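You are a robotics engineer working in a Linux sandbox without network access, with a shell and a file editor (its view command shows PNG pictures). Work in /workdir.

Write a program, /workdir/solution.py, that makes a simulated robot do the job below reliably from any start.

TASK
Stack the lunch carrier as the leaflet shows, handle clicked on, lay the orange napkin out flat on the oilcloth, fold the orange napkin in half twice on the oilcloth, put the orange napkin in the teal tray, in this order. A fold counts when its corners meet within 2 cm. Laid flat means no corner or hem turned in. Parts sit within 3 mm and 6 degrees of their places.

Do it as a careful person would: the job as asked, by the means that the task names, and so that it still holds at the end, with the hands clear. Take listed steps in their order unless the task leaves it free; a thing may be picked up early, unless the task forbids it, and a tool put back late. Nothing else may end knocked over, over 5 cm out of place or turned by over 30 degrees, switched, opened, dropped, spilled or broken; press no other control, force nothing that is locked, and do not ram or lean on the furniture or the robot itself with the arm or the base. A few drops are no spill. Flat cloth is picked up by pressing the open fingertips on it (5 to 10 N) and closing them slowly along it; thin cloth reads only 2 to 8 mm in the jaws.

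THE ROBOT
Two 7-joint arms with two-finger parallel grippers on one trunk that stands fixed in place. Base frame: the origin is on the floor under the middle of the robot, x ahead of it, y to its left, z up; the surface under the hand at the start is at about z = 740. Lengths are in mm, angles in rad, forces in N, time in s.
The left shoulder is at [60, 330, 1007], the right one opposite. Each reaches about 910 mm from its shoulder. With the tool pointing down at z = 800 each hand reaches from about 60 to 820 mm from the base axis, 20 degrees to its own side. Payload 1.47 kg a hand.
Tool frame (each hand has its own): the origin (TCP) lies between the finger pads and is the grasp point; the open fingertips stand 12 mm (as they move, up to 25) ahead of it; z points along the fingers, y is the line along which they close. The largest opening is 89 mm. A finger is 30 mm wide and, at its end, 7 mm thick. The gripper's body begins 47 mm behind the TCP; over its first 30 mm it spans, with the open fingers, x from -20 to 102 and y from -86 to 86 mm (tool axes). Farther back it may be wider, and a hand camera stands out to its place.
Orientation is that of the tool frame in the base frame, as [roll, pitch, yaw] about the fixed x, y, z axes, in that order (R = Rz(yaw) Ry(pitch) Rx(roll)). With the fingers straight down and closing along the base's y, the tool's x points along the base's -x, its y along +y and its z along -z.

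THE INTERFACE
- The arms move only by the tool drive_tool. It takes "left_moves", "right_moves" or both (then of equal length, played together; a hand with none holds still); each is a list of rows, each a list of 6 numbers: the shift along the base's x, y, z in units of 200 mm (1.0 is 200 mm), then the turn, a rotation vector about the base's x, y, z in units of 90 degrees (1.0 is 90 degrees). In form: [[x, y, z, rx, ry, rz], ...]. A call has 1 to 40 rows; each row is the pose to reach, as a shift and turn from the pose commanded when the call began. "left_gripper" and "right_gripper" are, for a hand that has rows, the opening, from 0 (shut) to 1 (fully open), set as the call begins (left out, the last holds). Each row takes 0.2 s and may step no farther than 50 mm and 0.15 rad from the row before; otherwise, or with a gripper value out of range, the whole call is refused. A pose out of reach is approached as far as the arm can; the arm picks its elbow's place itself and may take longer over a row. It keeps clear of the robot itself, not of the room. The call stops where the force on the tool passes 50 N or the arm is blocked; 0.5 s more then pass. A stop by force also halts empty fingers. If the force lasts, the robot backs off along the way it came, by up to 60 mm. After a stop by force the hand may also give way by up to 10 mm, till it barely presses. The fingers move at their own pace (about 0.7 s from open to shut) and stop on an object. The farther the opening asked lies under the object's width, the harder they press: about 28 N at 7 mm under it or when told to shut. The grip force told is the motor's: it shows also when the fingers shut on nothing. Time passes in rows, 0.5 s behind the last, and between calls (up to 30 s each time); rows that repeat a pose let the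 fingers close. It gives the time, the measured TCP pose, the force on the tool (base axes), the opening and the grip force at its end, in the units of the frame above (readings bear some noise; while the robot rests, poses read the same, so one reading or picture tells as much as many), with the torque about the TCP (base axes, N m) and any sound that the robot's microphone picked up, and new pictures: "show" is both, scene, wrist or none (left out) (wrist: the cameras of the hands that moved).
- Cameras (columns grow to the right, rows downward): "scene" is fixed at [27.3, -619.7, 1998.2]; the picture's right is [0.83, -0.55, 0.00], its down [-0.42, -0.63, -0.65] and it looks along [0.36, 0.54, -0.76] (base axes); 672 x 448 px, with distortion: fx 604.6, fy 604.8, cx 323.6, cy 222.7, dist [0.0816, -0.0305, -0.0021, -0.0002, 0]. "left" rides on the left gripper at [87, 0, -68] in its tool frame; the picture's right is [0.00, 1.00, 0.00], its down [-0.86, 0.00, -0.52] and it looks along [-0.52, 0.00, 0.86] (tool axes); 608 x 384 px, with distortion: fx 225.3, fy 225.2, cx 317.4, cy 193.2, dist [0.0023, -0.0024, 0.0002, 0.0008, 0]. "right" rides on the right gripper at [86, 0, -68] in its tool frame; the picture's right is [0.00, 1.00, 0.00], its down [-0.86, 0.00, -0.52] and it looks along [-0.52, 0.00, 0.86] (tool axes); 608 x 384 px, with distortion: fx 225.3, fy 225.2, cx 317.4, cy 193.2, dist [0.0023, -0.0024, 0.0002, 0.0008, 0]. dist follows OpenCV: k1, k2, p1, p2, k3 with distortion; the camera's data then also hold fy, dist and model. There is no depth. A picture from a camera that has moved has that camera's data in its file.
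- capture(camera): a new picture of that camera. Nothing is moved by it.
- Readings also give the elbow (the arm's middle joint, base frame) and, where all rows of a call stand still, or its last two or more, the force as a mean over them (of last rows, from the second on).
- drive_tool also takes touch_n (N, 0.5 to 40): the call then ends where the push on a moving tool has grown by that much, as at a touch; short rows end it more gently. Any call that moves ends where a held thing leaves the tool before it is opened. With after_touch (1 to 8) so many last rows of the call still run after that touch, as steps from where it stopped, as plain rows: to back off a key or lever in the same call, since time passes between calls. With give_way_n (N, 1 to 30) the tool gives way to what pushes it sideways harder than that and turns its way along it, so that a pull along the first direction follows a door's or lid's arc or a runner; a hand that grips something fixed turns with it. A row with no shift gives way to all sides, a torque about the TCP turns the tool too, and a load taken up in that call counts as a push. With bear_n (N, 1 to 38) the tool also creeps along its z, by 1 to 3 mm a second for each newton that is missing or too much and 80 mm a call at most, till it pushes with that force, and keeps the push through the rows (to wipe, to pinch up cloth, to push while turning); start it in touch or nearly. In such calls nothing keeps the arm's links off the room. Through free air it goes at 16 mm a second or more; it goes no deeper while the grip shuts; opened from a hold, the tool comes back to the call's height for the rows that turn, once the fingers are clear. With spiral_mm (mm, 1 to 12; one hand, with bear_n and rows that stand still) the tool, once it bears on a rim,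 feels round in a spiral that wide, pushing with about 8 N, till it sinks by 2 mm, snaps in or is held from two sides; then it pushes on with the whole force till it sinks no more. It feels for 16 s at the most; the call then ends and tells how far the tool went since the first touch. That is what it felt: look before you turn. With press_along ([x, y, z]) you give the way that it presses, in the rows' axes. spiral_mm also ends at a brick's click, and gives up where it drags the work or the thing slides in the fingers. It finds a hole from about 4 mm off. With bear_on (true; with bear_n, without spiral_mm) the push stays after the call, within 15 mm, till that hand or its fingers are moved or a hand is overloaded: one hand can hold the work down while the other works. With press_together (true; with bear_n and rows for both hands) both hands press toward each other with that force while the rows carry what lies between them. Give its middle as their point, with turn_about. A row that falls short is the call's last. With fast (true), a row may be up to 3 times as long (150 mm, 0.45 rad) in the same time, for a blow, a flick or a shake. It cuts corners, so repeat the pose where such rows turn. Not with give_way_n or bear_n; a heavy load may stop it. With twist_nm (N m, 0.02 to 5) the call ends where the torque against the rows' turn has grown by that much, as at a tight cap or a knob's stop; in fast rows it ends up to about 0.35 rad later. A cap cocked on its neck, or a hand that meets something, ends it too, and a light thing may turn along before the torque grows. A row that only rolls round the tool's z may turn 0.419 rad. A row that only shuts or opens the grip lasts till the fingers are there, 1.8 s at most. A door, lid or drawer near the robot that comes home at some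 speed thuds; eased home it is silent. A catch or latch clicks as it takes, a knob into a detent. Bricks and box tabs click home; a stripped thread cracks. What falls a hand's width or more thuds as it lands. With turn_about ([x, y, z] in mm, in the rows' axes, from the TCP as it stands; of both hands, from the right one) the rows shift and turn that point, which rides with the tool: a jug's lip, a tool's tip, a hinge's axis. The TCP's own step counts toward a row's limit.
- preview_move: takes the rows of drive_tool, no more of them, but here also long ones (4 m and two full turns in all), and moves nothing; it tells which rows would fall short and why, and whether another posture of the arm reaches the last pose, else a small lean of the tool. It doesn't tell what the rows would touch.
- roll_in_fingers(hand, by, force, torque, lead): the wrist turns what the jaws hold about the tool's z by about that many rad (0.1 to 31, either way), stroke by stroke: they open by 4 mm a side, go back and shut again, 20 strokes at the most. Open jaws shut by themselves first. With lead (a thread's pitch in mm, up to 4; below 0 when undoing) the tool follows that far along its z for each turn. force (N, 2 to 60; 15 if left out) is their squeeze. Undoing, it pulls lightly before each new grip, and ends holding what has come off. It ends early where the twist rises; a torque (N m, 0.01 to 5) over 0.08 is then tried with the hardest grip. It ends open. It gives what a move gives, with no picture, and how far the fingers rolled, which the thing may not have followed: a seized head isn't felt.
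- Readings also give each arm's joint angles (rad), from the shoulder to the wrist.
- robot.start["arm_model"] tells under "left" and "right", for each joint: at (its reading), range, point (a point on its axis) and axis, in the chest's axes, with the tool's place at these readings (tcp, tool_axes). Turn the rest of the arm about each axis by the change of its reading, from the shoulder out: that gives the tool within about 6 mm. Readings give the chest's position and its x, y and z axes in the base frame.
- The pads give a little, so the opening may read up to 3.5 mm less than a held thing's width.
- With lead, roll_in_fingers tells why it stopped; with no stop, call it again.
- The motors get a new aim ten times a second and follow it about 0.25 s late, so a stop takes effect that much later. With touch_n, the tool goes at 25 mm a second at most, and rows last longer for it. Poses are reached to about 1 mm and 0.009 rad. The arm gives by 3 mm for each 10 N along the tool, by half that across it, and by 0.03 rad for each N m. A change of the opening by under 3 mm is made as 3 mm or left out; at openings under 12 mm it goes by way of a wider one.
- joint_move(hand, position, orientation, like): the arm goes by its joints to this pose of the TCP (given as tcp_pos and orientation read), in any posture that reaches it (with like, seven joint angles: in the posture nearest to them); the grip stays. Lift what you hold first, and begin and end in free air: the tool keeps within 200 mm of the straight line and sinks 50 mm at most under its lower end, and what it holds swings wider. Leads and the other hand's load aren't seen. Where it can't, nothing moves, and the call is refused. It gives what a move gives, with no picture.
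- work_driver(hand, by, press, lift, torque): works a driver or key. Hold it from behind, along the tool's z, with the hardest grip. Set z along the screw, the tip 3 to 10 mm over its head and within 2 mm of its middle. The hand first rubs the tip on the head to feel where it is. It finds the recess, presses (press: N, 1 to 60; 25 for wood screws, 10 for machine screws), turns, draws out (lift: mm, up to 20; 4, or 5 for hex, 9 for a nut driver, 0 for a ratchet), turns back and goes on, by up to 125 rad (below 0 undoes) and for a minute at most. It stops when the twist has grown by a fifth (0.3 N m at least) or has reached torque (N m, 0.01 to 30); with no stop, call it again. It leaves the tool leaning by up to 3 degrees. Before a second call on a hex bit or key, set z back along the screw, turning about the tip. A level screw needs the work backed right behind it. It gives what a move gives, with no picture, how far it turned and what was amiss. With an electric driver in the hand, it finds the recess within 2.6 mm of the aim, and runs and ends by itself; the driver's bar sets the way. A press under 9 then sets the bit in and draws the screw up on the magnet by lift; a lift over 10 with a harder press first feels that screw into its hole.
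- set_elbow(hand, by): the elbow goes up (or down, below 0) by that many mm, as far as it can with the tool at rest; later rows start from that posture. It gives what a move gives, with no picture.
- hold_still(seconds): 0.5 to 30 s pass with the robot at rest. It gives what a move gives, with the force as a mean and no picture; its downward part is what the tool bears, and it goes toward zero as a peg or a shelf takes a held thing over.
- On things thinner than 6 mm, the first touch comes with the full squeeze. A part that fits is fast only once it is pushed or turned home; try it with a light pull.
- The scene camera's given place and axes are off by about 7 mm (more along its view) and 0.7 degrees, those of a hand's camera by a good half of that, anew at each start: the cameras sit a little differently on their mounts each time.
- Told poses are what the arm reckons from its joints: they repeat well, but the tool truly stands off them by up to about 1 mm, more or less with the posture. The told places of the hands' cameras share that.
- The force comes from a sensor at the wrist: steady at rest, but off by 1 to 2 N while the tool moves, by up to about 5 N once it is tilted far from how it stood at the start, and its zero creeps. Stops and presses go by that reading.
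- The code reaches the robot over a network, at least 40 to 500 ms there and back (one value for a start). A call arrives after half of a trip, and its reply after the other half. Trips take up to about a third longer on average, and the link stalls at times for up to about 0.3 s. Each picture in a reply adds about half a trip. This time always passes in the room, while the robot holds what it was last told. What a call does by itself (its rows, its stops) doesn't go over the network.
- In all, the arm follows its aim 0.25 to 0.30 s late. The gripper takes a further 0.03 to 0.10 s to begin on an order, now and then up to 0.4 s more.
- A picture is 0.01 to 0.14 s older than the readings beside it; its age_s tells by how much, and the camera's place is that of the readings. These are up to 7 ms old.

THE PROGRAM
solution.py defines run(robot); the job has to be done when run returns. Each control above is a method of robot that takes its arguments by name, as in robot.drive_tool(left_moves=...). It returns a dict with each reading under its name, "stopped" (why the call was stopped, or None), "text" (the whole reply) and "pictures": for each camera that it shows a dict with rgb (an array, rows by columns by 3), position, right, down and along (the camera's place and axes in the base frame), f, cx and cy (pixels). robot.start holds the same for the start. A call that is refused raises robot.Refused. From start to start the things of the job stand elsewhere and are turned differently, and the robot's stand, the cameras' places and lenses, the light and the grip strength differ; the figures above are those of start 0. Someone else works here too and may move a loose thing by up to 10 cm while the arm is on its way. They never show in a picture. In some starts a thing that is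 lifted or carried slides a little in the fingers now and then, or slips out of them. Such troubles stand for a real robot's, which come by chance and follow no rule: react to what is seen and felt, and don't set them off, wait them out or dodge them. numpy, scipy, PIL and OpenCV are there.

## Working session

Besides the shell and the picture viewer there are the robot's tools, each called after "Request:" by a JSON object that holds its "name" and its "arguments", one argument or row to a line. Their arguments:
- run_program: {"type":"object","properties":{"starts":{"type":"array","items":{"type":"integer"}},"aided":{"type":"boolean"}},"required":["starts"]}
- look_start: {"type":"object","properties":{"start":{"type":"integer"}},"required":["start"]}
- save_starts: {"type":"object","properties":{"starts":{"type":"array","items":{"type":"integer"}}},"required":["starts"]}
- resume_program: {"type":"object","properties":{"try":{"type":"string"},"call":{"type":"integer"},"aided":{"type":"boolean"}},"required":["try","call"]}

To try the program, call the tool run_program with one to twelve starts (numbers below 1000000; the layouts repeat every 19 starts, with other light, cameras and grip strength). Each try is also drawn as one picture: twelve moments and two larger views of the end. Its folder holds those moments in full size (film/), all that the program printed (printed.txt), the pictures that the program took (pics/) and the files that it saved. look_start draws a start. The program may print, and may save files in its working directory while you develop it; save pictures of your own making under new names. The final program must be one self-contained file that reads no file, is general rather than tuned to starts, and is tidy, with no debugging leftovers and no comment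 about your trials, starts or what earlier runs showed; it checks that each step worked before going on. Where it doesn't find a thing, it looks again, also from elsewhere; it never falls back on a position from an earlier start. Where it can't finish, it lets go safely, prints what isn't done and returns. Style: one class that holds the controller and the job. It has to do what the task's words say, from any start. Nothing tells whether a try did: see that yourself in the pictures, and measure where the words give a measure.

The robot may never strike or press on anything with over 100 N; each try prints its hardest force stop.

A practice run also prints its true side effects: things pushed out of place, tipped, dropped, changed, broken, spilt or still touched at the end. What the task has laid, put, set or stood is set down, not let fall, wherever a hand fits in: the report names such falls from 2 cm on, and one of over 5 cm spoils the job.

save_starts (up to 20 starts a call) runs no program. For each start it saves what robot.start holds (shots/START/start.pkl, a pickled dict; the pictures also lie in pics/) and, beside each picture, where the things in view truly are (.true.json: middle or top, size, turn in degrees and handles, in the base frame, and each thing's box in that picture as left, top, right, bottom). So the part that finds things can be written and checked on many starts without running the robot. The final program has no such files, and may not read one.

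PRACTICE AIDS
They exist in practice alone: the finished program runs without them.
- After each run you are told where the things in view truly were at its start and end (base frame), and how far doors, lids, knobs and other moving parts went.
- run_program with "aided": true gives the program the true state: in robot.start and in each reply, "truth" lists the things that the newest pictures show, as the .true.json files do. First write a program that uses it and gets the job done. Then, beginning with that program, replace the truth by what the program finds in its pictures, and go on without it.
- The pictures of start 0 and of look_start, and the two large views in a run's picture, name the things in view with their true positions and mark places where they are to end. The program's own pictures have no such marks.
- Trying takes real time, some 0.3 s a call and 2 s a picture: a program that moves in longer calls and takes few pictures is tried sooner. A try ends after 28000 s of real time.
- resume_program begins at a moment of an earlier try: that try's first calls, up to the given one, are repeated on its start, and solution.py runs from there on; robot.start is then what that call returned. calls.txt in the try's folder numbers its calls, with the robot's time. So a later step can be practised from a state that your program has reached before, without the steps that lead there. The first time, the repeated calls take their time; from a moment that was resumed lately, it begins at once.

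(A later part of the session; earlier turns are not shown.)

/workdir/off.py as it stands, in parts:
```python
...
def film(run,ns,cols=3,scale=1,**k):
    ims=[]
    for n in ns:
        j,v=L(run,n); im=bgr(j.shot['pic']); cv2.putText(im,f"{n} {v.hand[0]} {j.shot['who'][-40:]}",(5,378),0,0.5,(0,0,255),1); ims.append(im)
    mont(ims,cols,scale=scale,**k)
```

```bash
cd /workdir && cat src/20_camera.py src/60_cloth.py src/90_run.py build.py dev.py off.py
```

```text
    # ---------------------------------------------------------------- pictures

    def make_view(self, hand, picture):
        left, _, right = np.linalg.svd(np.column_stack([picture["right"], picture["down"], picture["along"]]))
        told = vec(*picture["position"]), left @ right
        view = SimpleNamespace(
            hand=hand, told=told, pose=nudged(told, self.mount[hand]), tool=self.pose(hand), gap=self.gap(hand),
            image=cv2.GaussianBlur(picture["rgb"].astype(np.float32), (0, 0), 0.7), dist=vec(*picture["dist"]),
            matrix=np.array([[picture["f"], 0, picture["cx"]], [0, picture["fy"], picture["cy"]], [0, 0, 1.0]]))
        view.free = self.beside_fingers(view)
        return view

    def look(self, hand):
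        return self.make_view(hand, self.robot.capture(camera=hand)["pictures"][hand])

    def lookout(self, hand, target, height, rotation):
        """Tool pose at a height from which the hand's camera looks at a target, as nearly as the arm can."""
        eye, along = rotation @ CAMERA_PLACE, rotation @ CAMERA_ALONG
        return self.within_reach(hand, (target + along * (height + eye[2] - target[2]) / along[2] - eye, rotation))

    def look_at(self, hand, target, height, rotation, **options):
        self.travel(hand, self.lookout(hand, target, height, rotation), **options)
        return self.look(hand)

    @staticmethod
    def project(view, points):
        q = (points - view.pose[0]) @ view.pose[1]
        x, y = (np.clip(q[..., k] / np.maximum(q[..., 2], 1e-3), -2.5, 2.5) for k in (0, 1))
        k1, k2, p1, p2 = view.dist[:4]
        r2 = x * x + y * y
        radial = 1 + k1 * r2 + k2 * r2 * r2
        bent = np.stack([x * radial + 2 * p1 * x * y + p2 * (r2 + 2 * x * x),
                         y * radial + 2 * p2 * x * y + p1 * (r2 + 2 * y * y)], -1)
        return bent * np.diag(view.matrix)[:2] + view.matrix[:2, 2]

    @staticmethod
    def rays(view, pixels):
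        flat = cv2.undistortPoints(np.asarray(pixels, float).reshape(-1, 1, 2), view.matrix, view.dist)[:, 0]
        return unit(np.column_stack([flat, np.ones(len(flat))]) @ view.pose[1].T)

    def on_level(self, view, pixels, z):
        rays = self.rays(view, pixels)
        return view.pose[0] + rays * ((z - view.pose[0][2]) / np.minimum(rays[:, 2:], -1e-3))

    @staticmethod
    def pick(image, pixels):
        """Values of an image at pixels of any array shape; zero outside it."""
        flat = pixels.reshape(-1, 2).astype(np.float32)
        padded = np.pad(flat, ((0, -len(flat) % 256), (0, 0))).reshape(-1, 256, 2)
        values = cv2.remap(image, padded, None, cv2.INTER_LINEAR).reshape(-1, *image.shape[2:])
        return values[:len(flat)].reshape(pixels.shape[:-1] + image.shape[2:])

    def colours(self, view, points):
        """The colours seen toward points, and which of these are in the picture and clear of the fingers."""
        pixels = self.project(view, points)
        return self.pick(view.image, pixels), self.pick(view.free, pixels) > 0.99

    def gripper_boxes(self, gap):
        """Rough boxes round the fingers and their links, as (x, y, z) ranges in the tool frame."""
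        tip, inner = self.tip_length(gap), gap / 2
        boxes = [((-45, 45), (-55, 55), (-240, -88))]
        for side in (1, -1):
            boxes += [((-16, 16), (side * inner, side * (inner + 8)), (tip - 22, tip)),
                      ((-16, 16), (side * inner, side * (inner + 14)), (tip - 45, tip - 22)),
                      ((-20, 20), (side * (inner - 4), side * (inner + 24)), (tip - 62, tip - 45)),
                      ((-20, 20), (0, side * (inner + 42)), (-88, tip - 62))]
        return boxes

    def beside_fingers(self, view):
        """Mask of the part of a hand's picture that its own gripper leaves free."""
        free = np.ones(view.image.shape[:2], np.uint8)
        for box in self.gripper_boxes(view.gap)[1:] + [((-37, 37), (-40, 40), (-80, -76))]:
            corners = self.project(view, apply(view.tool, box_corners(*box)))
            cv2.fillConvexPoly(free, cv2.convexHull(corners.astype(np.int32)), 0)
        free[-30:] = 0
        return cv2.erode(free, np.ones((7, 7), np.uint8), borderValue=0).astype(np.float32)

    @staticmethod
    def tints(colours):
        """Log ratios of red and of blue to green, and log brightness."""
        log = np.log(colours + 8)
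        return log[..., 0] - log[..., 1], log[..., 2] - log[..., 1], log[..., 1]

    def top_view(self, view, z):
        """A level over the table as a grid of spots 2 mm apart, their colours and which of them are in view."""
        spots = grid(np.arange(280, 900, 2), np.arange(-460, 800, 2), z)
        return (spots, *self.colours(view, spots))

    @staticmethod
    def blobs(mask, least):
        """The connected patches of a mask with at least so many cells, the largest first."""
        labels = ndimage.label(ndimage.binary_opening(mask))[0]
        sizes = np.bincount(labels.ravel())
        return [labels == k for k in np.argsort(-sizes) if k and sizes[k] >= least]

    # ---------------------------------------------------------------- the oilcloth, and the cameras' mounts

    def yellow(self, colours):
        red, blue, light = self.tints(colours)
        return (red > -0.12) & (red < 0.26) & (blue < -0.55 - red) & (light > 4.0)

    def find_dots(self, view):
        """Centres of the oilcloth's dots in a picture."""
        ground = cv2.medianBlur(view.image.astype(np.uint8), 13).astype(np.float32)
        red, blue, _ = self.tints(ground)
        inside = ndimage.binary_erosion((abs(red - 0.07) < 0.22) & (blue < -0.4) & (view.free > 0), iterations=6)
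        rise = view.image[..., 2] - ground[..., 2]
        dots = []
        for v, u in zip(*np.nonzero(inside & (rise > 12) & (rise == ndimage.maximum_filter(rise, 9)))):
            patch = rise[v - 6:v + 7, u - 6:u + 7] - 0.4 * rise[v, u]
            labels = ndimage.label(patch > 0)[0]
            blob = labels == labels[6, 6]
            if blob[1:-1, 1:-1].sum() == blob.sum():
                dots.append(vec(u - 6, v - 6) + ndimage.center_of_mass(blob * patch)[::-1])
        return np.array(dots)

    def camera_from_dots(self, view):
        """The camera's pose in the frame of the dot lattice, and the cells of the dots; None if they are too few."""
        dots = self.find_dots(view)
        if len(dots) < 20:
            return None
        spots = self.on_level(view, dots, TABLE)
        links = (spots[:, None] - spots[None]).reshape(-1, 3)
        links = links[abs(norm(links) - DOT_PITCH.mean()) < 5]
        angle = np.degrees(np.angle(np.sum((links[:, 0] + 1j * links[:, 1]) ** 4))) / 4
        results = []
        for yaw in (angle, angle + 90):
            seed = spots[np.argmin(norm(spots - np.median(spots, 0)))]
            trial = SimpleNamespace(**vars(view))
            trial.pose = chain(inverse((seed, turn(UP, yaw))), view.pose)
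            for radius, tolerance in ((100, 9), (150, 6), (400, 5), (400, 1.5)):
                flat = self.on_level(trial, dots, 0)[:, :2]
                cells = np.round(flat / DOT_PITCH)
                good = (norm(flat) < radius) & (norm(flat - cells * DOT_PITCH) < tolerance)
                if good.sum() < 8:
                    break
                points, start = np.column_stack([cells * DOT_PITCH, 0 * cells[:, 0]])[good], trial.pose

                def misfit(change):
                    trial.pose = nudged(start, change)
                    return (self.project(trial, points) - dots[good]).ravel()

                fit = least_squares(misfit, np.zeros(6), loss="cauchy", f_scale=0.4, x_scale="jac")
                trial.pose = nudged(start, fit.x)
            else:
                results.append((np.median(abs(fit.fun)) * len(dots) / good.sum(), good.sum(), trial.pose, cells[good]))
        best = min(results, key=lambda result: result[0], default=None)
        return best[2:] if best and best[0] < 0.4 and best[1] >= 18 else None

    def solve_mounts(self, sightings):
        """Fit both cameras' mounting errors and the oilcloth's pose to (view, camera pose on the lattice, cells)."""
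        def lattice(view, seen, mount):
            return chain(nudged(view.told, mount), inverse(seen))

        def mounts(x):
            return {LEFT: x[:6], RIGHT: x[6:12]}

        def misfit(x):
            errors = [x[:12] / np.tile([10, 10, 10, 0.03, 0.03, 0.03], 2)]
            for view, seen, _ in sightings:
                eye = nudged(view.told, mounts(x)[view.hand])
                tilt = Rotation.from_matrix(turn(UP, -x[14]) @ eye[1] @ seen[1].T)
                half_turn = turn(UP, 180 * round(tilt.magnitude() / np.pi))
                offset = turn(UP, -x[14]) @ (eye[0] - vec(x[12], x[13], TABLE)) - half_turn @ seen[0]
                errors += [np.r_[wrap(offset[:2], DOT_PITCH), offset[2]] / 0.6,
                           (tilt * Rotation.from_matrix(half_turn)).as_rotvec() / 0.001]
            return np.concatenate(errors)

        first = lattice(*sightings[0][:2], np.zeros(6))
        x = np.r_[np.zeros(12), first[0][:2], wrap(heading(first[1][:, 0]), 180)]
        x = least_squares(misfit, x, loss="soft_l1", f_scale=2, x_scale="jac").x
        self.mount = mounts(x)
        frame = vec(x[12], x[13], TABLE), turn(UP, x[14])
        cells = np.vstack([
            np.round(apply(chain(inverse(frame), lattice(view, seen, self.mount[view.hand])),
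                           np.column_stack([own * DOT_PITCH, 0 * own[:, 0]]))[:, :2] / DOT_PITCH)
            for view, seen, own in sightings])
        middle = [max(range(-8, 9), key=lambda k: np.sum(abs(column - k) <= 4)) for column in cells.T]
        self.oilcloth = apply(frame, np.r_[middle * DOT_PITCH, 0]), frame[1]

    def calibrate(self):
        """Find the oilcloth and learn from its dots how the cameras sit on the hands."""
        self.move_both({hand: [(at_height(self.pose(hand)[0], SAFE_HEIGHT + 30), facing(180))] for hand in OTHER},
                       {hand: 0 for hand in OTHER})
        for target in (vec(540, 300, TABLE), vec(540, 100, TABLE), vec(540, 520, TABLE)):
            spots, colours, seen = self.top_view(self.look_at(LEFT, target, 1060, facing(180, 20)), TABLE)
            cloth = self.blobs(self.yellow(colours) & seen, 10000)
            if cloth:
                break
        else:
            raise RuntimeError("the oilcloth wasn't found")
        middle, sightings = spots[cloth[0]].mean(0), []
        for hand, views in CALIBRATION_VIEWS.items():
            for x, y, yaw, pitch in views:
                view = self.look_at(hand, middle + (x, y, 0), SAFE_HEIGHT, facing(yaw, pitch))
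                seen = self.camera_from_dots(view)
                if seen:
                    sightings.append((view, *seen))
                if sum(sighting[0].hand == hand for sighting in sightings) == 3:
                    break
            if hand == LEFT:
                self.park(hand)
        if {sighting[0].hand for sighting in sightings} != {LEFT, RIGHT}:
            raise RuntimeError("the oilcloth's dots couldn't be made out")
        self.solve_mounts(sightings)


    # ---------------------------------------------------------------- handling cloth

    def fingertips(self, point, rotation, gap=0):
        """The tool pose that has the lowest edge of the fingertips at a point."""
        edge = -FINGER_HALF_WIDTH * np.clip(4 * rotation[2, 0], -1, 1)
        return point - rotation @ (edge, 0, self.tip_length(gap)), rotation

    def pinch(self, hand, point, rotation, gap=40, force=6):
        """Press the open fingertips on the cloth and close them along it."""
        self.go(hand, self.fingertips(point + 14 * UP, rotation, gap), gap=gap, step=30)
        self.move(hand, self.fingertips(at_height(point, TABLE - 6), rotation, gap), touch_n=3, step=10)
        for opening in (gap, *(g for g in (42, 30, 20, 12, 0) if g < gap - 5)):
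            self.set_gap(hand, opening, 3 if opening == gap else 2, bear_n=force, press_along=[0, 0, -1])

    # ---------------------------------------------------------------- the job

    def attempt(self, step):
        """Run a step and return its result; after trouble, say so and return None."""
        try:
            return step()
        except (RuntimeError, self.robot.Refused) as trouble:
            print("Trouble:", trouble)
            return None

    def achieve(self, lack, step, done, tries=5):
        """Repeat a step till a check shows that it worked; lack says what isn't done otherwise."""
        for _ in range(tries):
            self.attempt(step)
            self.free_hands()
            if self.attempt(done):
                return
        raise RuntimeError(lack)

    def free_hands(self):
        for hand in 2 * list(OTHER):
            if self.held[hand]:
                self.attempt(lambda: self.put_back(hand))
import glob,sys,pickle,base64
s=''.join(open(f).read() for f in sorted(glob.glob('src/*.py')))
open('job.py','w').write(s)
mem='MEM=None\n'
if len(sys.argv)>2:
    run,n=sys.argv[2],int(sys.argv[3]); sh=pickle.load(open(f'runs/{run}/shot_{n:03d}.pkl','rb'))
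    mem='MEM=%r\n'%base64.b64encode(pickle.dumps((sh['memory'],sh['state'])))
    t=sh['state']['time_s']; print([l.strip() for l in open(f'runs/{run}/calls.txt') if 'capture' in l and 0<=float(l.split()[1])-t<3], sh['who'])
if len(sys.argv)>1: s+='\n'+open('dev.py').read()+mem+open(sys.argv[1]).read()
open('solution.py','w').write(s)

# ======================================================== development hooks
import pickle, time, traceback
np.set_printoptions(precision=1, suppress=True, linewidth=170)
class Dev(LunchJob):
    count = 0
    def __init__(self, robot):
        super().__init__(robot); self.logf = open('log.txt', 'w'); self.T = {}; self.calls = 0; self.tag = ''
        self.note_truth(robot.start)
        if MEM:
            import base64
            m, st = pickle.loads(base64.b64decode(MEM)); vars(self).update(m); self.state = {**st, **robot.start}; self.count = 0
    def note_truth(self, r):
        self.T.update({t['name']: t for t in r.get('truth') or []})
    def log(self, *a):
        print(f"[{self.state['time_s']:.0f}]", *a, file=self.logf, flush=True)
    def memory(self):
        return {k: v for k, v in vars(self).items() if k not in ('robot', 'state', 'logf')}
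    def look(self, hand):
        r = self.robot.capture(camera=hand); self.note_truth(r); pic = r['pictures'][hand]
        who = '/'.join(f.name for f in traceback.extract_stack()[-4:-1])
        pickle.dump(dict(pic=pic, hand=hand, who=who, memory=self.memory(), truth=r.get('truth'), state={k: v for k, v in self.state.items() if k not in ('pictures', 'text', 'truth')}), open(f'shot_{self.count:03d}.pkl', 'wb'))
        self.log(f'LOOK {self.count:03d}', hand, who); self.count += 1
        return self.make_view(hand, pic)
    def scene(self):
        r = self.robot.capture(camera='scene'); self.note_truth(r); return r
    def drive(self, **a):
        s = super().drive(**a); t = self.state
        who = '/'.join([f.name for f in traceback.extract_stack()[:-1] if f.name not in ('move', 'move_both', 'go', 'drive')][-2:])
        for h in (LEFT, RIGHT):
            if h + '_moves' in a:
                self.log(who, h[0], len(a[h + '_moves']), self.pose(h)[0], 'F', self.force(h), 'gap', self.gap(h), {k: v for k, v in a.items() if not k.endswith(('moves', 'gripper'))} or '', 'STOP ' + s.split('hand):')[-1][:60] if s else '', 'j', np.array(t[h + '_joint angles']))
        extra = [l for l in t['text'].splitlines() if not l.startswith(('time_s', 'left_', 'right_', 'chest', 'left joints allow', 'right joints allow', 'stopped in row'))]
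        if extra: self.log('   text:', ' | '.join(extra)[:400])
        return s
    def gauge(self, hand, views, freedom=IN_PINCH):
        h = self.held[hand]; old = h.pose
        try: super().gauge(hand, views, freedom)
        finally:
            d = chain(inverse(old), h.pose); self.log('   gauge', h.name, d[0], np.degrees(Rotation.from_matrix(d[1]).as_rotvec()), 'support %.2f' % self.support(views, chain(self.pose(hand), h.pose), SHAPES[h.name], 2))
    def spot(self, name, view):
        ok = super().spot(name, view); p = self.parts.get(name)
        self.log('   spot', name, ok, *((p[0], '%.1f' % heading(p[1][:, 0]), p[1][:, 2]) if ok else ()))
        return ok
    def tell(self, *names):
        for n in names:
            t = self.T.get(n); print(n, t and (t.get('centre'), t.get('yaw'), t.get('tilt'), t.get('foot_top_z')))
    def track(self, name, view, *a):
        ok = super().track(name, view, *a); p = self.parts[name]; v = self.past_load(view); o = self.shape_of(name)
        self.log('   track', name, ok, p[0], '%.1f' % heading(p[1][:, 0]), 'support %.2f seen %d/%d' % (self.support([v], p, o), self.trace(v, p, o)[3].sum(), len(o.edges)))
        return ok
    def guard(self, *steps):
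        try:
            for step in steps: step()
        except RuntimeError as e:
            print('FAIL', e); self.log('FAIL', e)
    def nap(self, tag='', hand=None, say=True):
        if hand: self.look(hand)
        else: self.scene()
        t = self.T['orange napkin']; c = np.array(t['own_corners'])
        line = f"{tag} {c.astype(int).tolist()} open {t['lies_open']} top {t['top_z']:.0f} gaps {self.gap(LEFT)} {self.gap(RIGHT)}".replace(', ', ',')
        self.log('NAP', line)
        if say: print(line)
        return c
    def cheat(self):
        self.scene(); self.oilcloth = vec(*self.T['oilcloth']['top']), np.eye(3)
from tl import *
import subprocess,types,glob as G
open('job.py','w').write(''.join(open(f).read() for f in sorted(G.glob('src/*.py'))))
from job import *
np.set_printoptions(precision=2,suppress=True,linewidth=170)
def J(): return LunchJob(types.SimpleNamespace(start={}))
def VW(j,s,h):
    j.state.update(s['state']); return j.make_view(h,s['pic'])
def img(v): return np.ascontiguousarray(v.image[:,:,::-1]).clip(0,255).astype(np.uint8)
def calib(run):
    j=J(); si=[]
    for n in 'calL0 calL1 calL2 calR0 calR1 calR2 survey car red yel'.split():
        v=VW(j,S(run,n),LEFT if 'L' in n else RIGHT); r=j.camera_from_dots(v)
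        if r: si.append((v,*r))
    j.solve_mounts(si); j.si=si; return j
import os
def cal(run):
    f=f'tmp/cal_{run}.pkl'
    if not os.path.exists(f):
        j=calib(run); pickle.dump((j.mount,j.oilcloth),open(f,'wb'))
    j=J(); j.mount,j.oilcloth=pickle.load(open(f,'rb')); return j
def over(j,v,pose,sh,half=90,k=3,centre=None,span=1.5):
    _,px,n,seen=j.trace(v,pose,sh); h=j.edge_hits(v,pose,sh,span)
    u=j.project(v,apply(pose,sh.edges[:,:3].mean(0)) if centre is None else centre); u=np.clip(u,0,[608,384]); x0,y0=int(u[0])-half,int(u[1])-half
    im=cv2.copyMakeBorder(img(v),300,300,300,300,0)[y0+300:y0+300+2*half,x0+300:x0+300+2*half]
    im=cv2.resize(im,None,fx=k,fy=k,interpolation=cv2.INTER_CUBIC)
    for p,s,w in zip((px-[x0,y0]+.5)*k-.5,seen,h.weight):
        if s: cv2.circle(im,(int(round(p[0])),int(round(p[1]))),1,(0,255,0) if w>.5 else (255,0,255),-1)
    return im
RUNS=[f'007_start{k}' for k in (4,8,12,13,15,16,25,28)]
def TR(run): return pickle.load(open(f'runs/{run}/truth.pkl','rb'))
def L(run,n):
    s=pickle.load(open(glob.glob(f'runs/{run}{"" if "_" in run else "*"}/shot_{n:03d}.pkl')[0],'rb')); j=J(); vars(j).update(s['memory']); j.state.update(s['state']); j.shot=s
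    return j,j.make_view(s['hand'],s['pic'])
def film(run,ns,cols=3,scale=1,**k):
    ims=[]
    for n in ns:
        j,v=L(run,n); im=bgr(j.shot['pic']); cv2.putText(im,f"{n} {v.hand[0]} {j.shot['who'][-40:]}",(5,378),0,0.5,(0,0,255),1); ims.append(im)
    mont(ims,cols,scale=scale,**k)
```

```bash
cd /workdir && cat src/50_carrier.py && cat exp.py && cat tl.py && ls runs | tail -30
```

```text
    # ---------------------------------------------------------------- picking and placing

    def posts(self, without=None):
        """What stands on the table, as rows of x, y, radius and top of upright cylinders."""
        rows = []
        for name, pose in self.parts.items():
            if name == CARRIER:
                top = POT_HEIGHT + TIER * (self.tiers() - 1)
                own = [(0, 0, POT_RADIUS, top + 8 * (LID in self.stack)), (0, SOCKET_OFFSET, 10, SOCKET_HEIGHT)]
                own += [(x, 0, *size) for x in (ROD_OFFSET, -ROD_OFFSET) for size in ((3, ROD_HEIGHT), (15, top - 8))]
            elif name in (RED, YELLOW):
                own = [(x, 0, 14, 46) for x in (ROD_OFFSET, -ROD_OFFSET)]
                own += [(0, 0, POT_RADIUS, POT_HEIGHT)] * (name != without)
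            else:
                continue
            rows += [(*apply(pose, (x, y, 0))[:2], radius, TABLE + top) for x, y, radius, top in own]
        return np.array(rows)

    def clearance(self, pose, gap, posts):
        """Least distance between the gripper at a pose and the posts."""
        boxes = self.gripper_boxes(gap) + [((70, 103), (-16, 16), (-88, -47)), ((30, 90), (-12, 12), (-130, -80))]
        points = np.vstack([box_corners(*(np.linspace(*span, 4) for span in box)) for box in boxes])
        points = apply(pose, points)[:, None]
        return np.maximum(norm(points[..., :2] - posts[:, :2]) - posts[:, 2], points[..., 2] - posts[:, 3]).min()

    def ease(self, hand, pose):
        """How comfortably an arm takes a pose; below zero it can't."""
        return min(self.spare_reach(hand, pose) / 2, (self.spare_twist(hand, pose) - 10) / 2)

    def clear_for(self, hand):
        """Park the other hand if it is over the work."""
        other = OTHER[hand]
        if self.pose(other)[0][1] * np.sign(SHOULDER[other][1]) < 450:
            self.park(other)

    def take(self, name, choose, gap, widths):
        """Pick a part up with the grasp that choose offers; returns the hand that holds it."""
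        self.search(name)
        for _ in range(5):
            hand, planned = choose(None)
            self.clear_for(hand)
            above = self.within_reach(hand, shifted(planned, 110 * UP))
            self.travel(hand, above, gap=gap)
            view = self.look(hand)
            if not (self.track(name, view, 0.75) or self.spot(name, view)):
                self.search(name, hand)
                continue
            for neighbour in set(self.parts) & {CARRIER, RED, YELLOW} - {name}:
                self.notice(neighbour, view)
            grasp = choose((hand, planned))[1]
            if norm(grasp[0] - planned[0]) < 12 and angle_between(grasp[1], planned[1]) < 10:
                break
        else:
            raise RuntimeError(f"the {name} doesn't stay put")
        self.go(hand, self.within_reach(hand, shifted(grasp, 70 * UP)), shifted(grasp, 30 * UP), step=25, rest=1)
        if self.move(hand, grasp, touch_n=6, rest=1) and self.error(hand, grasp) > 4:
            raise RuntimeError(f"the fingers met something over the {name}")
        self.set_gap(hand, 0, 2)
        if not widths[0] < self.gap(hand) < widths[1]:
            self.set_gap(hand, gap, 2)
            raise RuntimeError(f"the fingers didn't close on the {name}")
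        found = self.parts.pop(name)
        self.held[hand] = SimpleNamespace(name=name, pose=chain(inverse(self.pose(hand)), found), origin=found, gap=gap)
        self.go(hand, shifted(self.pose(hand), 15 * UP), step=8)
        return hand

    def best_grasp(self, name, candidates, gap, planned):
        """Of (grasp, pose at the carrier, merit), the one with most room and reach; a planned one is kept to."""
        posts, options = self.posts(name), []
        for grasp, over, merit in candidates:
            room = self.clearance(grasp, gap, posts) - 2
            for hand in planned[:1] if planned else OTHER:
                ease = max(self.ease(hand, pose) for pose in over)
                margin = min(room, self.ease(hand, grasp), ease, 10)
                bonus = merit + (hand == RIGHT) + min(ease, 40) / 20
                if planned:
                    bonus -= angle_between(grasp[1], planned[1][1]) / 2
                options.append((margin + bonus, margin, hand, grasp))
        _, margin, hand, grasp = max(options, key=lambda option: option[0])
        if margin < -1 and not planned:
            raise RuntimeError(f"no hand can get at the {name}")
        return hand, grasp

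    def gauge(self, hand, views, freedom=IN_PINCH):
        """Measure how the hand's load sits in the fingers."""
        held = self.held[hand]
        outline, best = SHAPES[held.name], (0, None)
        for spans in ((4, 3, 2), (8, 5, 3, 2), (20, 14, 9, 5, 3, 2)):
            pose = self.fit_shape(views, chain(self.pose(hand), held.pose), outline, freedom, spans)
            support = self.support(views, pose, outline, 1.5)
            if support > best[0] + 0.05:
                best = support, pose
        if best[0] < 0.5:
            raise RuntimeError(f"the {held.name} isn't in the fingers as it should be")
        held.pose = chain(inverse(self.pose(hand)), best[1])

    def tool_for(self, hand, pose):
        """The tool pose that brings the hand's load to a pose."""
        return chain(pose, inverse(self.held[hand].pose))

    def let_go(self, hand):
        """Open the fingers and draw them back off the load."""
        self.set_gap(hand, self.held[hand].gap, 2)
        self.held[hand] = None
        pose = self.pose(hand)
        self.go(hand, *(self.within_reach(hand, shifted(pose, -back * pose[1][:, 2])) for back in (20, 40, 60)))

    def put_back(self, hand):
        """Set the hand's load down where it came from, if it is still in the fingers."""
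        held = self.held[hand]
        self.parts[held.name] = held.origin
        if self.gap(hand) > 0.5:
            self.clear_for(hand)
            self.travel(hand, self.tool_for(hand, shifted(held.origin, 60 * UP)))
            self.lower(hand, shifted(held.origin, 40 * UP), held.origin)
            self.let_go(hand)
        self.held[hand] = None

    # ---------------------------------------------------------------- stacking the carrier

    def seat(self, height, angle=0.0):
        """The pose of a part whose foot is at a height over the carrier's, turned by an angle against it."""
        return chain(self.parts[CARRIER], (height * UP, turn(UP, angle)))

    def line_up(self, hand, freedom):
        """Hold the load over the carrier and measure both; returns the angle at which it is to go on."""
        for _ in range(3):
            overs = {angle: self.tool_for(hand, self.seat(ROD_HEIGHT + 12, angle)) for angle in (0, 180)}
            angle = max(overs, key=lambda a: min(self.ease(hand, shifted(overs[a], -20 * UP)), 25)
                        - angle_between(overs[a][1], self.pose(hand)[1]) / 90)
            self.travel(hand, self.within_reach(hand, overs[angle]))
            view = self.look(hand)
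            self.gauge(hand, [view], freedom)
            if self.track(CARRIER, view, 0.5):
                return angle
            self.search(CARRIER, OTHER[hand])
            self.clear_for(hand)
        raise RuntimeError("the carrier doesn't stay put")

    def lower(self, hand, start, end):
        """Lower the load from one pose toward another till it touches; returns how far above that it is then."""
        ready = self.tool_for(hand, start)
        if self.pose(hand)[0][2] > ready[0][2] + 20:
            self.go(hand, shifted(ready, 15 * UP), step=20)
        self.go(hand, ready, step=8, rest=2)
        self.settle(hand, ready)
        self.move(hand, self.tool_for(hand, shifted(end, -6 * UP)), touch_n=4, step=8)
        return self.height_over(hand, end)

    def height_over(self, hand, pose):
        return chain(self.pose(hand), self.held[hand].pose)[0][2] - pose[0][2]

    def feel_in(self, hand, end, radius):
        """Push the load, which has touched short of its end pose, on lightly; on a rim, let it feel its way."""
        for search in ({}, {"spiral_mm": radius}):
            if self.height_over(hand, end) > 3:
                self.drive(**{hand + "_moves": [[0.0] * 6] * 8}, bear_n=7, press_along=[0, 0, -1], **search)

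    def put_on(self, hand, start, foot, freedom=IN_PINCH):
        """Lower the load onto the carrier from one height of its foot to another, and let go there."""
        for _ in range(4):
            angle = self.line_up(hand, freedom)
            end = self.seat(foot, angle)
            if self.lower(hand, self.seat(start, angle), end) < 15:
                self.feel_in(hand, end, 3)
            if abs(self.height_over(hand, end)) <= 3:
                return self.let_go(hand)
        raise RuntimeError(f"the {self.held[hand].name} doesn't go down onto the carrier")

    def pot_grasp(self, name, planned):
        """A pinch on the pot's wall, best at right angles to its ears."""
        candidates = []
        for angle in np.arange(0, 360, 7.5):
            for side in (90, -90):
                local = 52.5 * toward(angle) + (POT_HEIGHT + 5) * UP, facing(angle + side)
                overs = [chain(self.seat(ROD_HEIGHT - 25, flip), local) for flip in (0, 180)]
                candidates.append((chain(self.parts[name], local), overs, 3 * abs(toward(angle)[1])))
        return self.best_grasp(name, candidates, POT_GAP, planned)

    def put_pot(self, name):
        hand = self.take(name, lambda planned: self.pot_grasp(name, planned), POT_GAP, (0.5, 10))
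        self.put_on(hand, ROD_HEIGHT - 38, TIER * self.tiers())

    def lid_grasp(self, planned):
        grasps = [(self.parts[LID][0] + 38.5 * UP, facing(yaw)) for yaw in range(0, 360, 10)]
        overs = [chain(self.seat(ROD_HEIGHT + 48), (0 * UP, facing(yaw))) for yaw in (0, 180)]
        candidates = [(grasp, overs, -angle_between(grasp[1], facing(160)) / 60) for grasp in grasps]
        return self.best_grasp(LID, candidates, 44, planned)

    def put_lid(self):
        hand = self.take(LID, self.lid_grasp, 44, (14, 26))
        held = self.held[hand]
        held.pose = held.pose[0], held.pose[1] @ turn(UP, heading(held.pose[1][0]))
        self.put_on(hand, 3 * TIER + 16, 3 * TIER, (2, 2, 2, 3, 3, 0.01))

    def handle_grasp(self, planned):
        """A standing handle is taken across its middle; a lying one beside it, to clear the lid's knob later."""
        pose, candidates = self.parts[HANDLE], []
        standing = pose[1][2, 2] > 0.7
        for offset in [0] if standing else (-34, 34):
            for flip in (0, 180):
                place = at_height(apply(pose, (offset, 0, 22)), TABLE + (34 if standing else 27))
                grasp = place, facing(heading(pose[1][:, 0]) + flip)
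                overs = [chain(self.seat(ROD_HEIGHT, angle), chain(inverse(pose), grasp)) for angle in (0, 180)]
                candidates.append((grasp, overs, -2 * np.sign(offset * grasp[1][:, 0] @ pose[1][:, 0])))
        return self.best_grasp(HANDLE, candidates, 34, planned)

    def put_handle(self):
        hand = self.take(HANDLE, self.handle_grasp, 30, (10, 22))
        self.put_on(hand, ROD_HEIGHT + 6, HANDLE_FOOT + 2, (3, 1, 2, 0.5, 4, 0.5))

    def click_handle(self):
        """Press on the handle with the shut fingers till its catch is heard."""
        self.search(CARRIER)
        for offset in (0, 45, -45):
            options = [(hand, chain(self.seat(HANDLE_FOOT + 30 + self.tip_length(0), angle), (offset * X, DOWN)))
                       for hand in OTHER for angle in (0, 180)]
            hand, top = max(options, key=lambda option: min(self.ease(*option), 20) + (option[0] == RIGHT)
                            - angle_between(option[1][1], self.pose(option[0])[1]) / 360)
            self.clear_for(hand)
            self.travel(hand, shifted(top, 15 * UP), gap=0)
            if not self.move(hand, shifted(top, -4 * UP), touch_n=5, step=5):
                raise RuntimeError("the handle isn't where it was seen")
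            self.set_gap(hand, 0, 12, bear_n=36, press_along=[0, 0, -1])
            self.clicked = "snap" in self.sound or "click" in self.sound
            self.go(hand, shifted(top, 30 * UP), step=15)
            if self.clicked:
                return
        raise RuntimeError("the handle doesn't click")

    def spoon_grasp(self, planned):
        """A pinch on the grip with the camera toward the bowl, leaning a little toward the carrier's free side."""
        pose = self.parts[SPOON]
        along = pose[1][:, 2]
        lean = 6 * np.sign(np.cross(UP, self.parts[CARRIER][0] - pose[0]) @ along)
        rotation = turn(along, lean) @ facing(heading(along) + 180)
        return RIGHT, (apply(pose, 40 * UP) - 21.5 * rotation[:, 2], rotation)

    def hand_over_spoon(self):
        """The right hand stands the spoon upright in the air, and the left one takes it by the bowl."""
        self.travel(RIGHT, shifted(SPOON_WATCH, (0, 90, 30)))
        self.gauge(RIGHT, [self.look(RIGHT)], (3, 3, 3, 4, 4, 0.01))
        spoon = chain(self.pose(RIGHT), self.held[RIGHT].pose)
        spoon = spoon[0], axes(spoon[1][:, 2], X)
        local = max(((145 * UP, facing(yaw)) for yaw in (180, 0)), key=lambda local: min(
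            self.spare_twist(LEFT, chain(pose, local)) for pose in (spoon, self.spoon_seat(0))))
        grasp = chain(spoon, local)
        self.travel(LEFT, shifted(grasp, 50 * UP), grasp[0][2] + 50, gap=40)
        self.go(LEFT, grasp, touch_n=4, rest=1)
        self.set_gap(LEFT, 0, 2)
        if self.gap(LEFT) < 0.5:
            raise RuntimeError("the left hand missed the spoon")
        rest = apply(self.oilcloth, (-110, -150, 6)), turn(X, -65) @ turn(UP, 90)
        self.held[LEFT] = SimpleNamespace(name=SPOON, pose=inverse(local), origin=rest, gap=18)
        self.set_gap(RIGHT, 50, 2)
        self.held[RIGHT] = None
        self.go(RIGHT, SPOON_WATCH, rest=2)

    def gauge_spoon(self):
        """Let both cameras measure how the spoon hangs from the left hand."""
        upright = SPOON_WATCH[0] + (0, 112, -10), np.eye(3)
        self.travel(LEFT, self.tool_for(LEFT, upright), 1110)
        if self.error(RIGHT, SPOON_WATCH) > 5:
            self.travel(RIGHT, SPOON_WATCH)
        self.gauge(LEFT, [self.look(LEFT), self.look(RIGHT)], (25, 25, 5, 12, 12, 0.01))
        self.park(RIGHT)

    def spoon_is_in(self):
        """Whether the left camera sees the green grip go into the socket's mouth."""
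        points = apply(self.parts[CARRIER], [(0, SOCKET_OFFSET, SOCKET_HEIGHT + z) for z in (4, 10, -30, -37)])
        red, _, _ = self.tints(self.colours(self.look(LEFT), points)[0])
        return list(red < -0.3) == [True, True, False, False]

    def spoon_seat(self, rise):
        return chain(self.parts[CARRIER], (vec(0, SOCKET_OFFSET, SPOON_FOOT + rise), np.eye(3)))

    def put_spoon(self):
        self.take(SPOON, self.spoon_grasp, 20, (6, 14))
        self.hand_over_spoon()
        for _ in range(4):
            self.gauge_spoon()
            over = self.tool_for(LEFT, self.spoon_seat(SOCKET_HEIGHT + 15))
            along = self.parts[CARRIER][1][:, 0]
            beside = shifted(over, 130 * along * np.sign(along @ (SHOULDER[LEFT] - over[0])))
            self.travel(LEFT, shifted(beside, 160 * UP), over[0][2] + 160)
            if not self.track(CARRIER, self.look(LEFT), 0.45):
                self.search(CARRIER)
                self.park(RIGHT)
                continue
            self.go(LEFT, beside, over, step=30, rest=2)
            self.track(CARRIER, self.look(LEFT), 0.45)
            if self.lower(LEFT, self.spoon_seat(SOCKET_HEIGHT + 3), self.spoon_seat(0)) > 10:
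                self.feel_in(LEFT, self.spoon_seat(0), 5)
            if self.height_over(LEFT, self.spoon_seat(0)) < 15 and self.spoon_is_in():
                return self.let_go(LEFT)
            self.go(LEFT, (at_height(self.pose(LEFT)[0], over[0][2]), over[1]), beside, step=30)
        raise RuntimeError("the spoon doesn't go into its socket")

    def sits(self, name):
        """Look whether a part is in its place on the carrier, and note it if so."""
        self.stack.append(name)
        places = self.around(CARRIER) + SEARCH_VIEWS * (name not in self.parts)
        if self.attempt(lambda: self.glance(CARRIER, RIGHT, places)):
            self.parts.pop(name, None)
        else:
            self.stack.pop()
        return name in self.stack

    def stack_carrier(self):
        for name in (CARRIER, YELLOW):
            self.search(name)
        for name, put in ((RED, lambda: self.put_pot(RED)), (YELLOW, lambda: self.put_pot(YELLOW)),
                          (LID, self.put_lid), (HANDLE, self.put_handle)):
            self.achieve(f"the {name} isn't on the carrier", put, lambda: self.sits(name))
        self.achieve("the handle isn't clicked on", self.click_handle, lambda: self.clicked)
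        self.achieve("the spoon isn't in its socket", self.put_spoon, lambda: SPOON not in self.parts and self.spoon_is_in())

def run(robot):
    j=Dev(robot); j.cheat(); O=j.oilcloth[0]
    def main():
        j.move_both({h:[(at_height(j.pose(h)[0],1040),facing(180))] for h in OTHER},{h:0 for h in OTHER})
        j.travel(RIGHT,(vec(420,-250,1040),facing(180)))
        j.look_at(LEFT,vec(*j.T['orange napkin']['centre'])-50*X,1000,facing(180,20))
        c=j.nap('start'); m=vec(*j.T['orange napkin']['centre']); d=unit(at_height(m-c[1],0))
        across=round(O[1]/50)%2==0 if 0 else int(m[0])%2==0
        yaw=heading(d)+(90 if across else 0); yaw=180+wrap(yaw-180,180)
        print('ridge across' if across else 'ridge along',yaw)
        p=c[1]+(24 if across else 34)*d; R=facing(yaw)
        j.travel(LEFT,j.fingertips(p+70*UP,R),900,gap=40); j.pinch(LEFT,p,R)
        for k,turn_by in enumerate((0,0,90,45)):
            R=facing(yaw+turn_by*(1 if yaw<200 else -1))
            top=vec(470,O[1]+20,1230)
            j.go(LEFT,(at_height(j.pose(LEFT)[0],1000),j.pose(LEFT)[1]),(top,R),rest=6)
            j.travel(RIGHT,(vec(420,O[1]-330,1040),facing(270,100)))
            if k==1:
                j.move(LEFT,*[(top+z*UP,R) for z in (-90,20,-90,20,0)],step=140,fast=True,rest=6)
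            c=j.nap(f'hang{k}',RIGHT)
            if j.gap(LEFT)<0.3: return
            low=c[np.argmin(c[:,2])]; hand=j.pose(LEFT)[0]; L=hand[2]-low[2]
            a=vec(470,O[1]-140,TABLE+L+15); b=vec(470,O[1]-140+L+20,TABLE+35)
            j.go(LEFT,(a,R),rest=3); j.go(LEFT,(b,R),step=25,rest=2)
            j.travel(RIGHT,j.lookout(RIGHT,vec(470,O[1]+40,TABLE),1040,facing(270,55)))
            j.nap(f'laid{k}',RIGHT)
            j.travel(RIGHT,(vec(420,O[1]-330,1040),facing(270,100)))
    j.guard(main)
import pickle,cv2,numpy as np,glob,json,os
def S(run,name): return pickle.load(open(glob.glob(f'runs/{run}{"" if "_" in run else "*"}/shot_{name}.pkl')[0],'rb'))
def bgr(p): return np.ascontiguousarray(p['rgb'][:,:,::-1])
def mont(ims,cols=2,out='tmp/a.png',scale=1):
    ims=list(ims)
    h=max(i.shape[0] for i in ims); w=max(i.shape[1] for i in ims)
    ims=[cv2.copyMakeBorder(i if i.ndim==3 else cv2.cvtColor(i,cv2.COLOR_GRAY2BGR),0,h-i.shape[0],0,w-i.shape[1],cv2.BORDER_CONSTANT) for i in ims]
    while len(ims)%cols: ims.append(np.zeros_like(ims[0]))
    m=np.vstack([np.hstack(ims[i:i+cols]) for i in range(0,len(ims),cols)])
    if scale!=1: m=cv2.resize(m,None,fx=scale,fy=scale,interpolation=cv2.INTER_CUBIC if scale>1 else cv2.INTER_AREA)
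    cv2.imwrite(out,m)
009_start12
009_start8
010_start0
010_start12
010_start4
010_start8
011_start0
011_start12
011_start13
011_start4
011_start8
011_start9
012_start0
012_start12
012_start8
012_start9
013_start12
013_start13
013_start16
013_start9
014_start12
015_start0
015_start12
015_start14
015_start17
015_start7
016_start0
016_start1
016_start13
016_start7
```

```bash
cd /workdir && cat runs/016_start1/printed.txt; ls runs/016_start1; cat shots/0/pics/*scene*.true.json 2>/dev/null | python3 -c "
import json,sys
d=json.load(sys.stdin)
for t in (d if isinstance(d,list) else d.get('things',d)):
    print(t)
" | cut -c1-900; ls shots/0 shots/0/*
```

```text
start [[468,579,741],[479,473,741],[488,542,762],[380,664,742]] open 0.16 top 814 gaps 0.0 0.0
ridge across 208.16252737432364
hang0 [[534,299,947],[470,340,1235],[415,347,934],[447,360,809]] open 0.14 top 1235 gaps 1.6 0.0
laid0 [[542,378,742],[471,619,780],[401,349,760],[445,275,746]] open 0.36 top 780 gaps 1.6 0.0
hang1 [[549,321,942],[471,340,1235],[412,372,939],[458,342,806]] open 0.14 top 1235 gaps 1.6 0.0
laid1 [[561,392,746],[473,622,782],[396,351,741],[433,270,745]] open 0.4 top 782 gaps 1.6 0.0
hang2 [[437,266,945],[472,337,1238],[513,388,943],[471,347,808]] open 0.14 top 1238 gaps 1.6 0.0
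laid2 [[433,357,741],[472,619,783],[520,431,741],[400,252,741]] open 0.48 top 783 gaps 1.6 0.0
hang3 [[484,286,941],[473,339,1237],[470,389,939],[481,354,805]] open 0.13 top 1237 gaps 1.6 0.0
laid3 [[598,368,743],[473,624,782],[466,393,741],[464,244,741]] open 0.61 top 782 gaps 1.6 0.0
calls.txt
film
film.png
log.txt
pics
printed.txt
shot_000.pkl
shot_001.pkl
shot_002.pkl
shot_003.pkl
shot_004.pkl
shot_005.pkl
shot_006.pkl
shot_007.pkl
shot_008.pkl
solution.py
{'name': 'lunch carrier', 'centre': [547.0, 21.0, 835.0], 'size': [158.0, 145.0, 191.0], 'yaw': -1.0, 'tilt': 0, 'foot_top_z': [740.0, 931.0], 'box': [325, 241, 383, 327]}
{'name': 'red lunch pot', 'centre': [388.0, -11.0, 767.0], 'size': [158.0, 111.0, 54.0], 'yaw': -90.0, 'tilt': 0, 'foot_top_z': [740.0, 794.0], 'box': [287, 310, 335, 351]}
{'name': 'yellow lunch pot', 'centre': [702.0, -30.0, 767.0], 'size': [158.0, 111.0, 54.0], 'yaw': -90.0, 'tilt': 0, 'foot_top_z': [740.0, 794.0], 'box': [398, 258, 447, 308]}
{'name': 'carrier lid', 'centre': [474.0, -176.0, 754.0], 'size': [112.0, 112.0, 29.0], 'yaw': -88.0, 'tilt': 0, 'foot_top_z': [740.0, 769.0], 'box': [376, 358, 408, 395]}
{'name': 'lunch spoon', 'centre': [685.0, -219.0, 746.0], 'size': [32.0, 12.0, 151.0], 'yaw': 101.0, 'tilt': 90, 'foot_top_z': [737.0, 755.0], 'box': [467, 327, 488, 346]}
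{'name': 'carrier handle', 'centre': [666.0, -143.0, 755.0], 'size': [154.0, 18.0, 30.0], 'yaw': -5.0, 'tilt': 0, 'foot_top_z': [740.0, 770.0], 'box': [411, 309, 468, 346]}
{'name': 'orange napkin', 'centre': [507.0, 633.0, 763.0], 'corners': [[429.0, 754.0, 768.0], [503.0, 523.0, 741.0], [567.0, 632.0, 758.0], [439.0, 764.0, 764.0]], 'top_z': 816.0, 'own_corners': [[549.0, 615.0, 741.0], [503.0, 523.0, 741.0], [532.0, 637.0, 816.0], [439.0, 764.0, 764.0]], 'lies_open': 0.21, 'box': [185, 145, 254, 191]}
{'name': 'oilcloth', 'top': [540.0, 270.0, 740.0], 'size': [380.0, 400.0], 'yaw': -90.0}
{'name': 'lunch tray', 'top': [690.0, 590.0, 744.0], 'size': [212.0, 212.0], 'yaw': -90.0}
{'name': 'white stave', 'centre': [568.0, -473.0, 814.0], 'size': [47.0, 11.0, 132.0], 'yaw': -90.0, 'tilt': 0, 'foot_top_z': [748.0, 880.0], 'box': [516, 439, 537, 455]}
{'name': 'blue stave', 'centre': [568.0, -395.0, 814.0], 'size': [47.0, 11.0, 132.0], 'yaw': -90.0, 'tilt': 0, 'foot_top_z': [748.0, 880.0]}
{'name': 'red stave', 'centre': [614.0, -473.0, 814.0], 'size': [47.0, 11.0, 132.0], 'yaw': -90.0, 'tilt': 0, 'foot_top_z': [748.0, 880.0], 'box': [524, 424, 555, 456]}
{'name': 'white stave', 'centre': [614.0, -395.0, 814.0], 'size': [47.0, 11.0, 132.0], 'yaw': -90.0, 'tilt': 0, 'foot_top_z': [748.0, 880.0]}
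{'name': 'red stave', 'centre': [568.0, -317.0, 814.0], 'size': [47.0, 11.0, 132.0], 'yaw': -90.0, 'tilt': 0, 'foot_top_z': [748.0, 880.0]}
{'name': 'tension hoop', 'centre': [444.0, -384.0, 748.0], 'size': [204.0, 196.0, 16.0], 'yaw': -60.0, 'tilt': 0, 'foot_top_z': [740.0, 756.0], 'box': [393, 446, 400, 454]}
{'name': 'blue stave', 'centre': [614.0, -317.0, 814.0], 'size': [47.0, 11.0, 132.0], 'yaw': -90.0, 'tilt': 0, 'foot_top_z': [748.0, 880.0]}
shots/0/start.pkl

shots/0:
pics
start.pkl

shots/0/pics:
000_left.json
000_left.png
000_left.true.json
000_right.json
000_right.png
000_right.true.json
000_scene.json
000_scene.png
000_scene.true.json
```

```bash
cd /workdir && python3 -c "
from off import *
film('016_start1',range(0,9),3)
"; for s in 0 7 13; do cat runs/016_start$s/printed.txt; done
```

```text
start [[549,615,741],[503,523,741],[532,637,816],[439,764,764]] open 0.21 top 816 gaps 0.0 0.0
ridge along 267.9174347202691
hang0 [[425,313,1092],[452,251,1182],[402,298,1032],[486,318,921]] open 0.12 top 1222 gaps 2.7 0.0
laid0 [[462,332,769],[459,413,762],[382,330,741],[394,243,752]] open 0.27 top 772 gaps 2.7 0.0
hang1 [[473,282,1048],[439,259,1195],[402,299,1033],[428,306,924]] open 0.11 top 1226 gaps 2.7 0.0
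laid1 [[470,331,764],[445,420,759],[400,323,741],[375,247,750]] open 0.27 top 773 gaps 2.7 0.0
hang2 [[466,296,1046],[439,319,1204],[515,355,1028],[499,343,926]] open 0.1 top 1226 gaps 2.7 0.0
laid2 [[476,345,741],[428,467,741],[590,262,741],[498,193,742]] open 0.3 top 778 gaps 2.7 0.0
hang3 [[483,343,1052],[426,290,1200],[521,366,1023],[527,322,918]] open 0.1 top 1226 gaps 2.7 0.0
laid3 [[488,377,741],[426,450,743],[598,316,741],[546,213,741]] open 0.29 top 789 gaps 2.7 0.0
start [[504,518,740],[508,402,741],[527,498,767],[362,567,742]] open 0.19 top 823 gaps 0.0 0.0
ridge across 202.18401334527
hang0 [[473,195,927],[483,246,1198],[500,155,914],[491,311,783]] open 0.16 top 1208 gaps 1.6 0.0
laid0 [[544,271,741],[485,550,742],[419,261,759],[477,147,741]] open 0.57 top 768 gaps 1.6 0.0
hang1 [[464,224,922],[484,246,1198],[479,148,914],[493,305,783]] open 0.15 top 1209 gaps 1.6 0.0
laid1 [[517,275,741],[485,550,742],[419,261,765],[485,148,741]] open 0.55 top 767 gaps 1.6 0.0
hang2 [[458,250,920],[475,227,1198],[386,284,915],[534,201,782]] open 0.15 top 1208 gaps 1.6 0.0
laid2 [[485,312,744],[474,532,748],[405,345,740],[552,158,741]] open 0.48 top 776 gaps 1.6 0.0
hang3 [[469,234,922],[485,233,1201],[486,151,920],[516,280,781]] open 0.15 top 1211 gaps 1.6 0.0
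laid3 [[486,288,749],[486,541,745],[399,266,741],[515,167,741]] open 0.42 top 778 gaps 1.6 0.0
start [[485,614,740],[445,507,741],[464,603,799],[395,708,743]] open 0.19 top 815 gaps 0.0 0.0
ridge across 181.6846843178963
hang0 [[494,236,977],[479,268,1165],[445,269,931],[474,350,846]] open 0.13 top 1214 gaps 2.0 0.0
laid0 [[488,318,749],[475,491,755],[471,265,743],[482,207,741]] open 0.37 top 765 gaps 2.0 0.0
hang1 [[512,244,977],[484,265,1170],[464,266,931],[459,331,845]] open 0.13 top 1217 gaps 2.0 0.0
laid1 [[508,315,756],[476,494,758],[462,268,741],[445,205,741]] open 0.39 top 766 gaps 2.0 0.0
hang2 [[511,326,973],[496,307,1171],[483,275,933],[423,279,845]] open 0.14 top 1216 gaps 2.0 0.0
laid2 [[419,337,754],[512,549,741],[492,327,756],[490,217,748]] open 0.37 top 772 gaps 2.0 0.0
hang3 [[491,293,969],[498,284,1170],[466,269,935],[426,324,845]] open 0.13 top 1215 gaps 2.0 0.0
laid3 [[565,351,752],[505,510,746],[430,289,743],[395,222,741]] open 0.41 top 765 gaps 2.0 0.0
```

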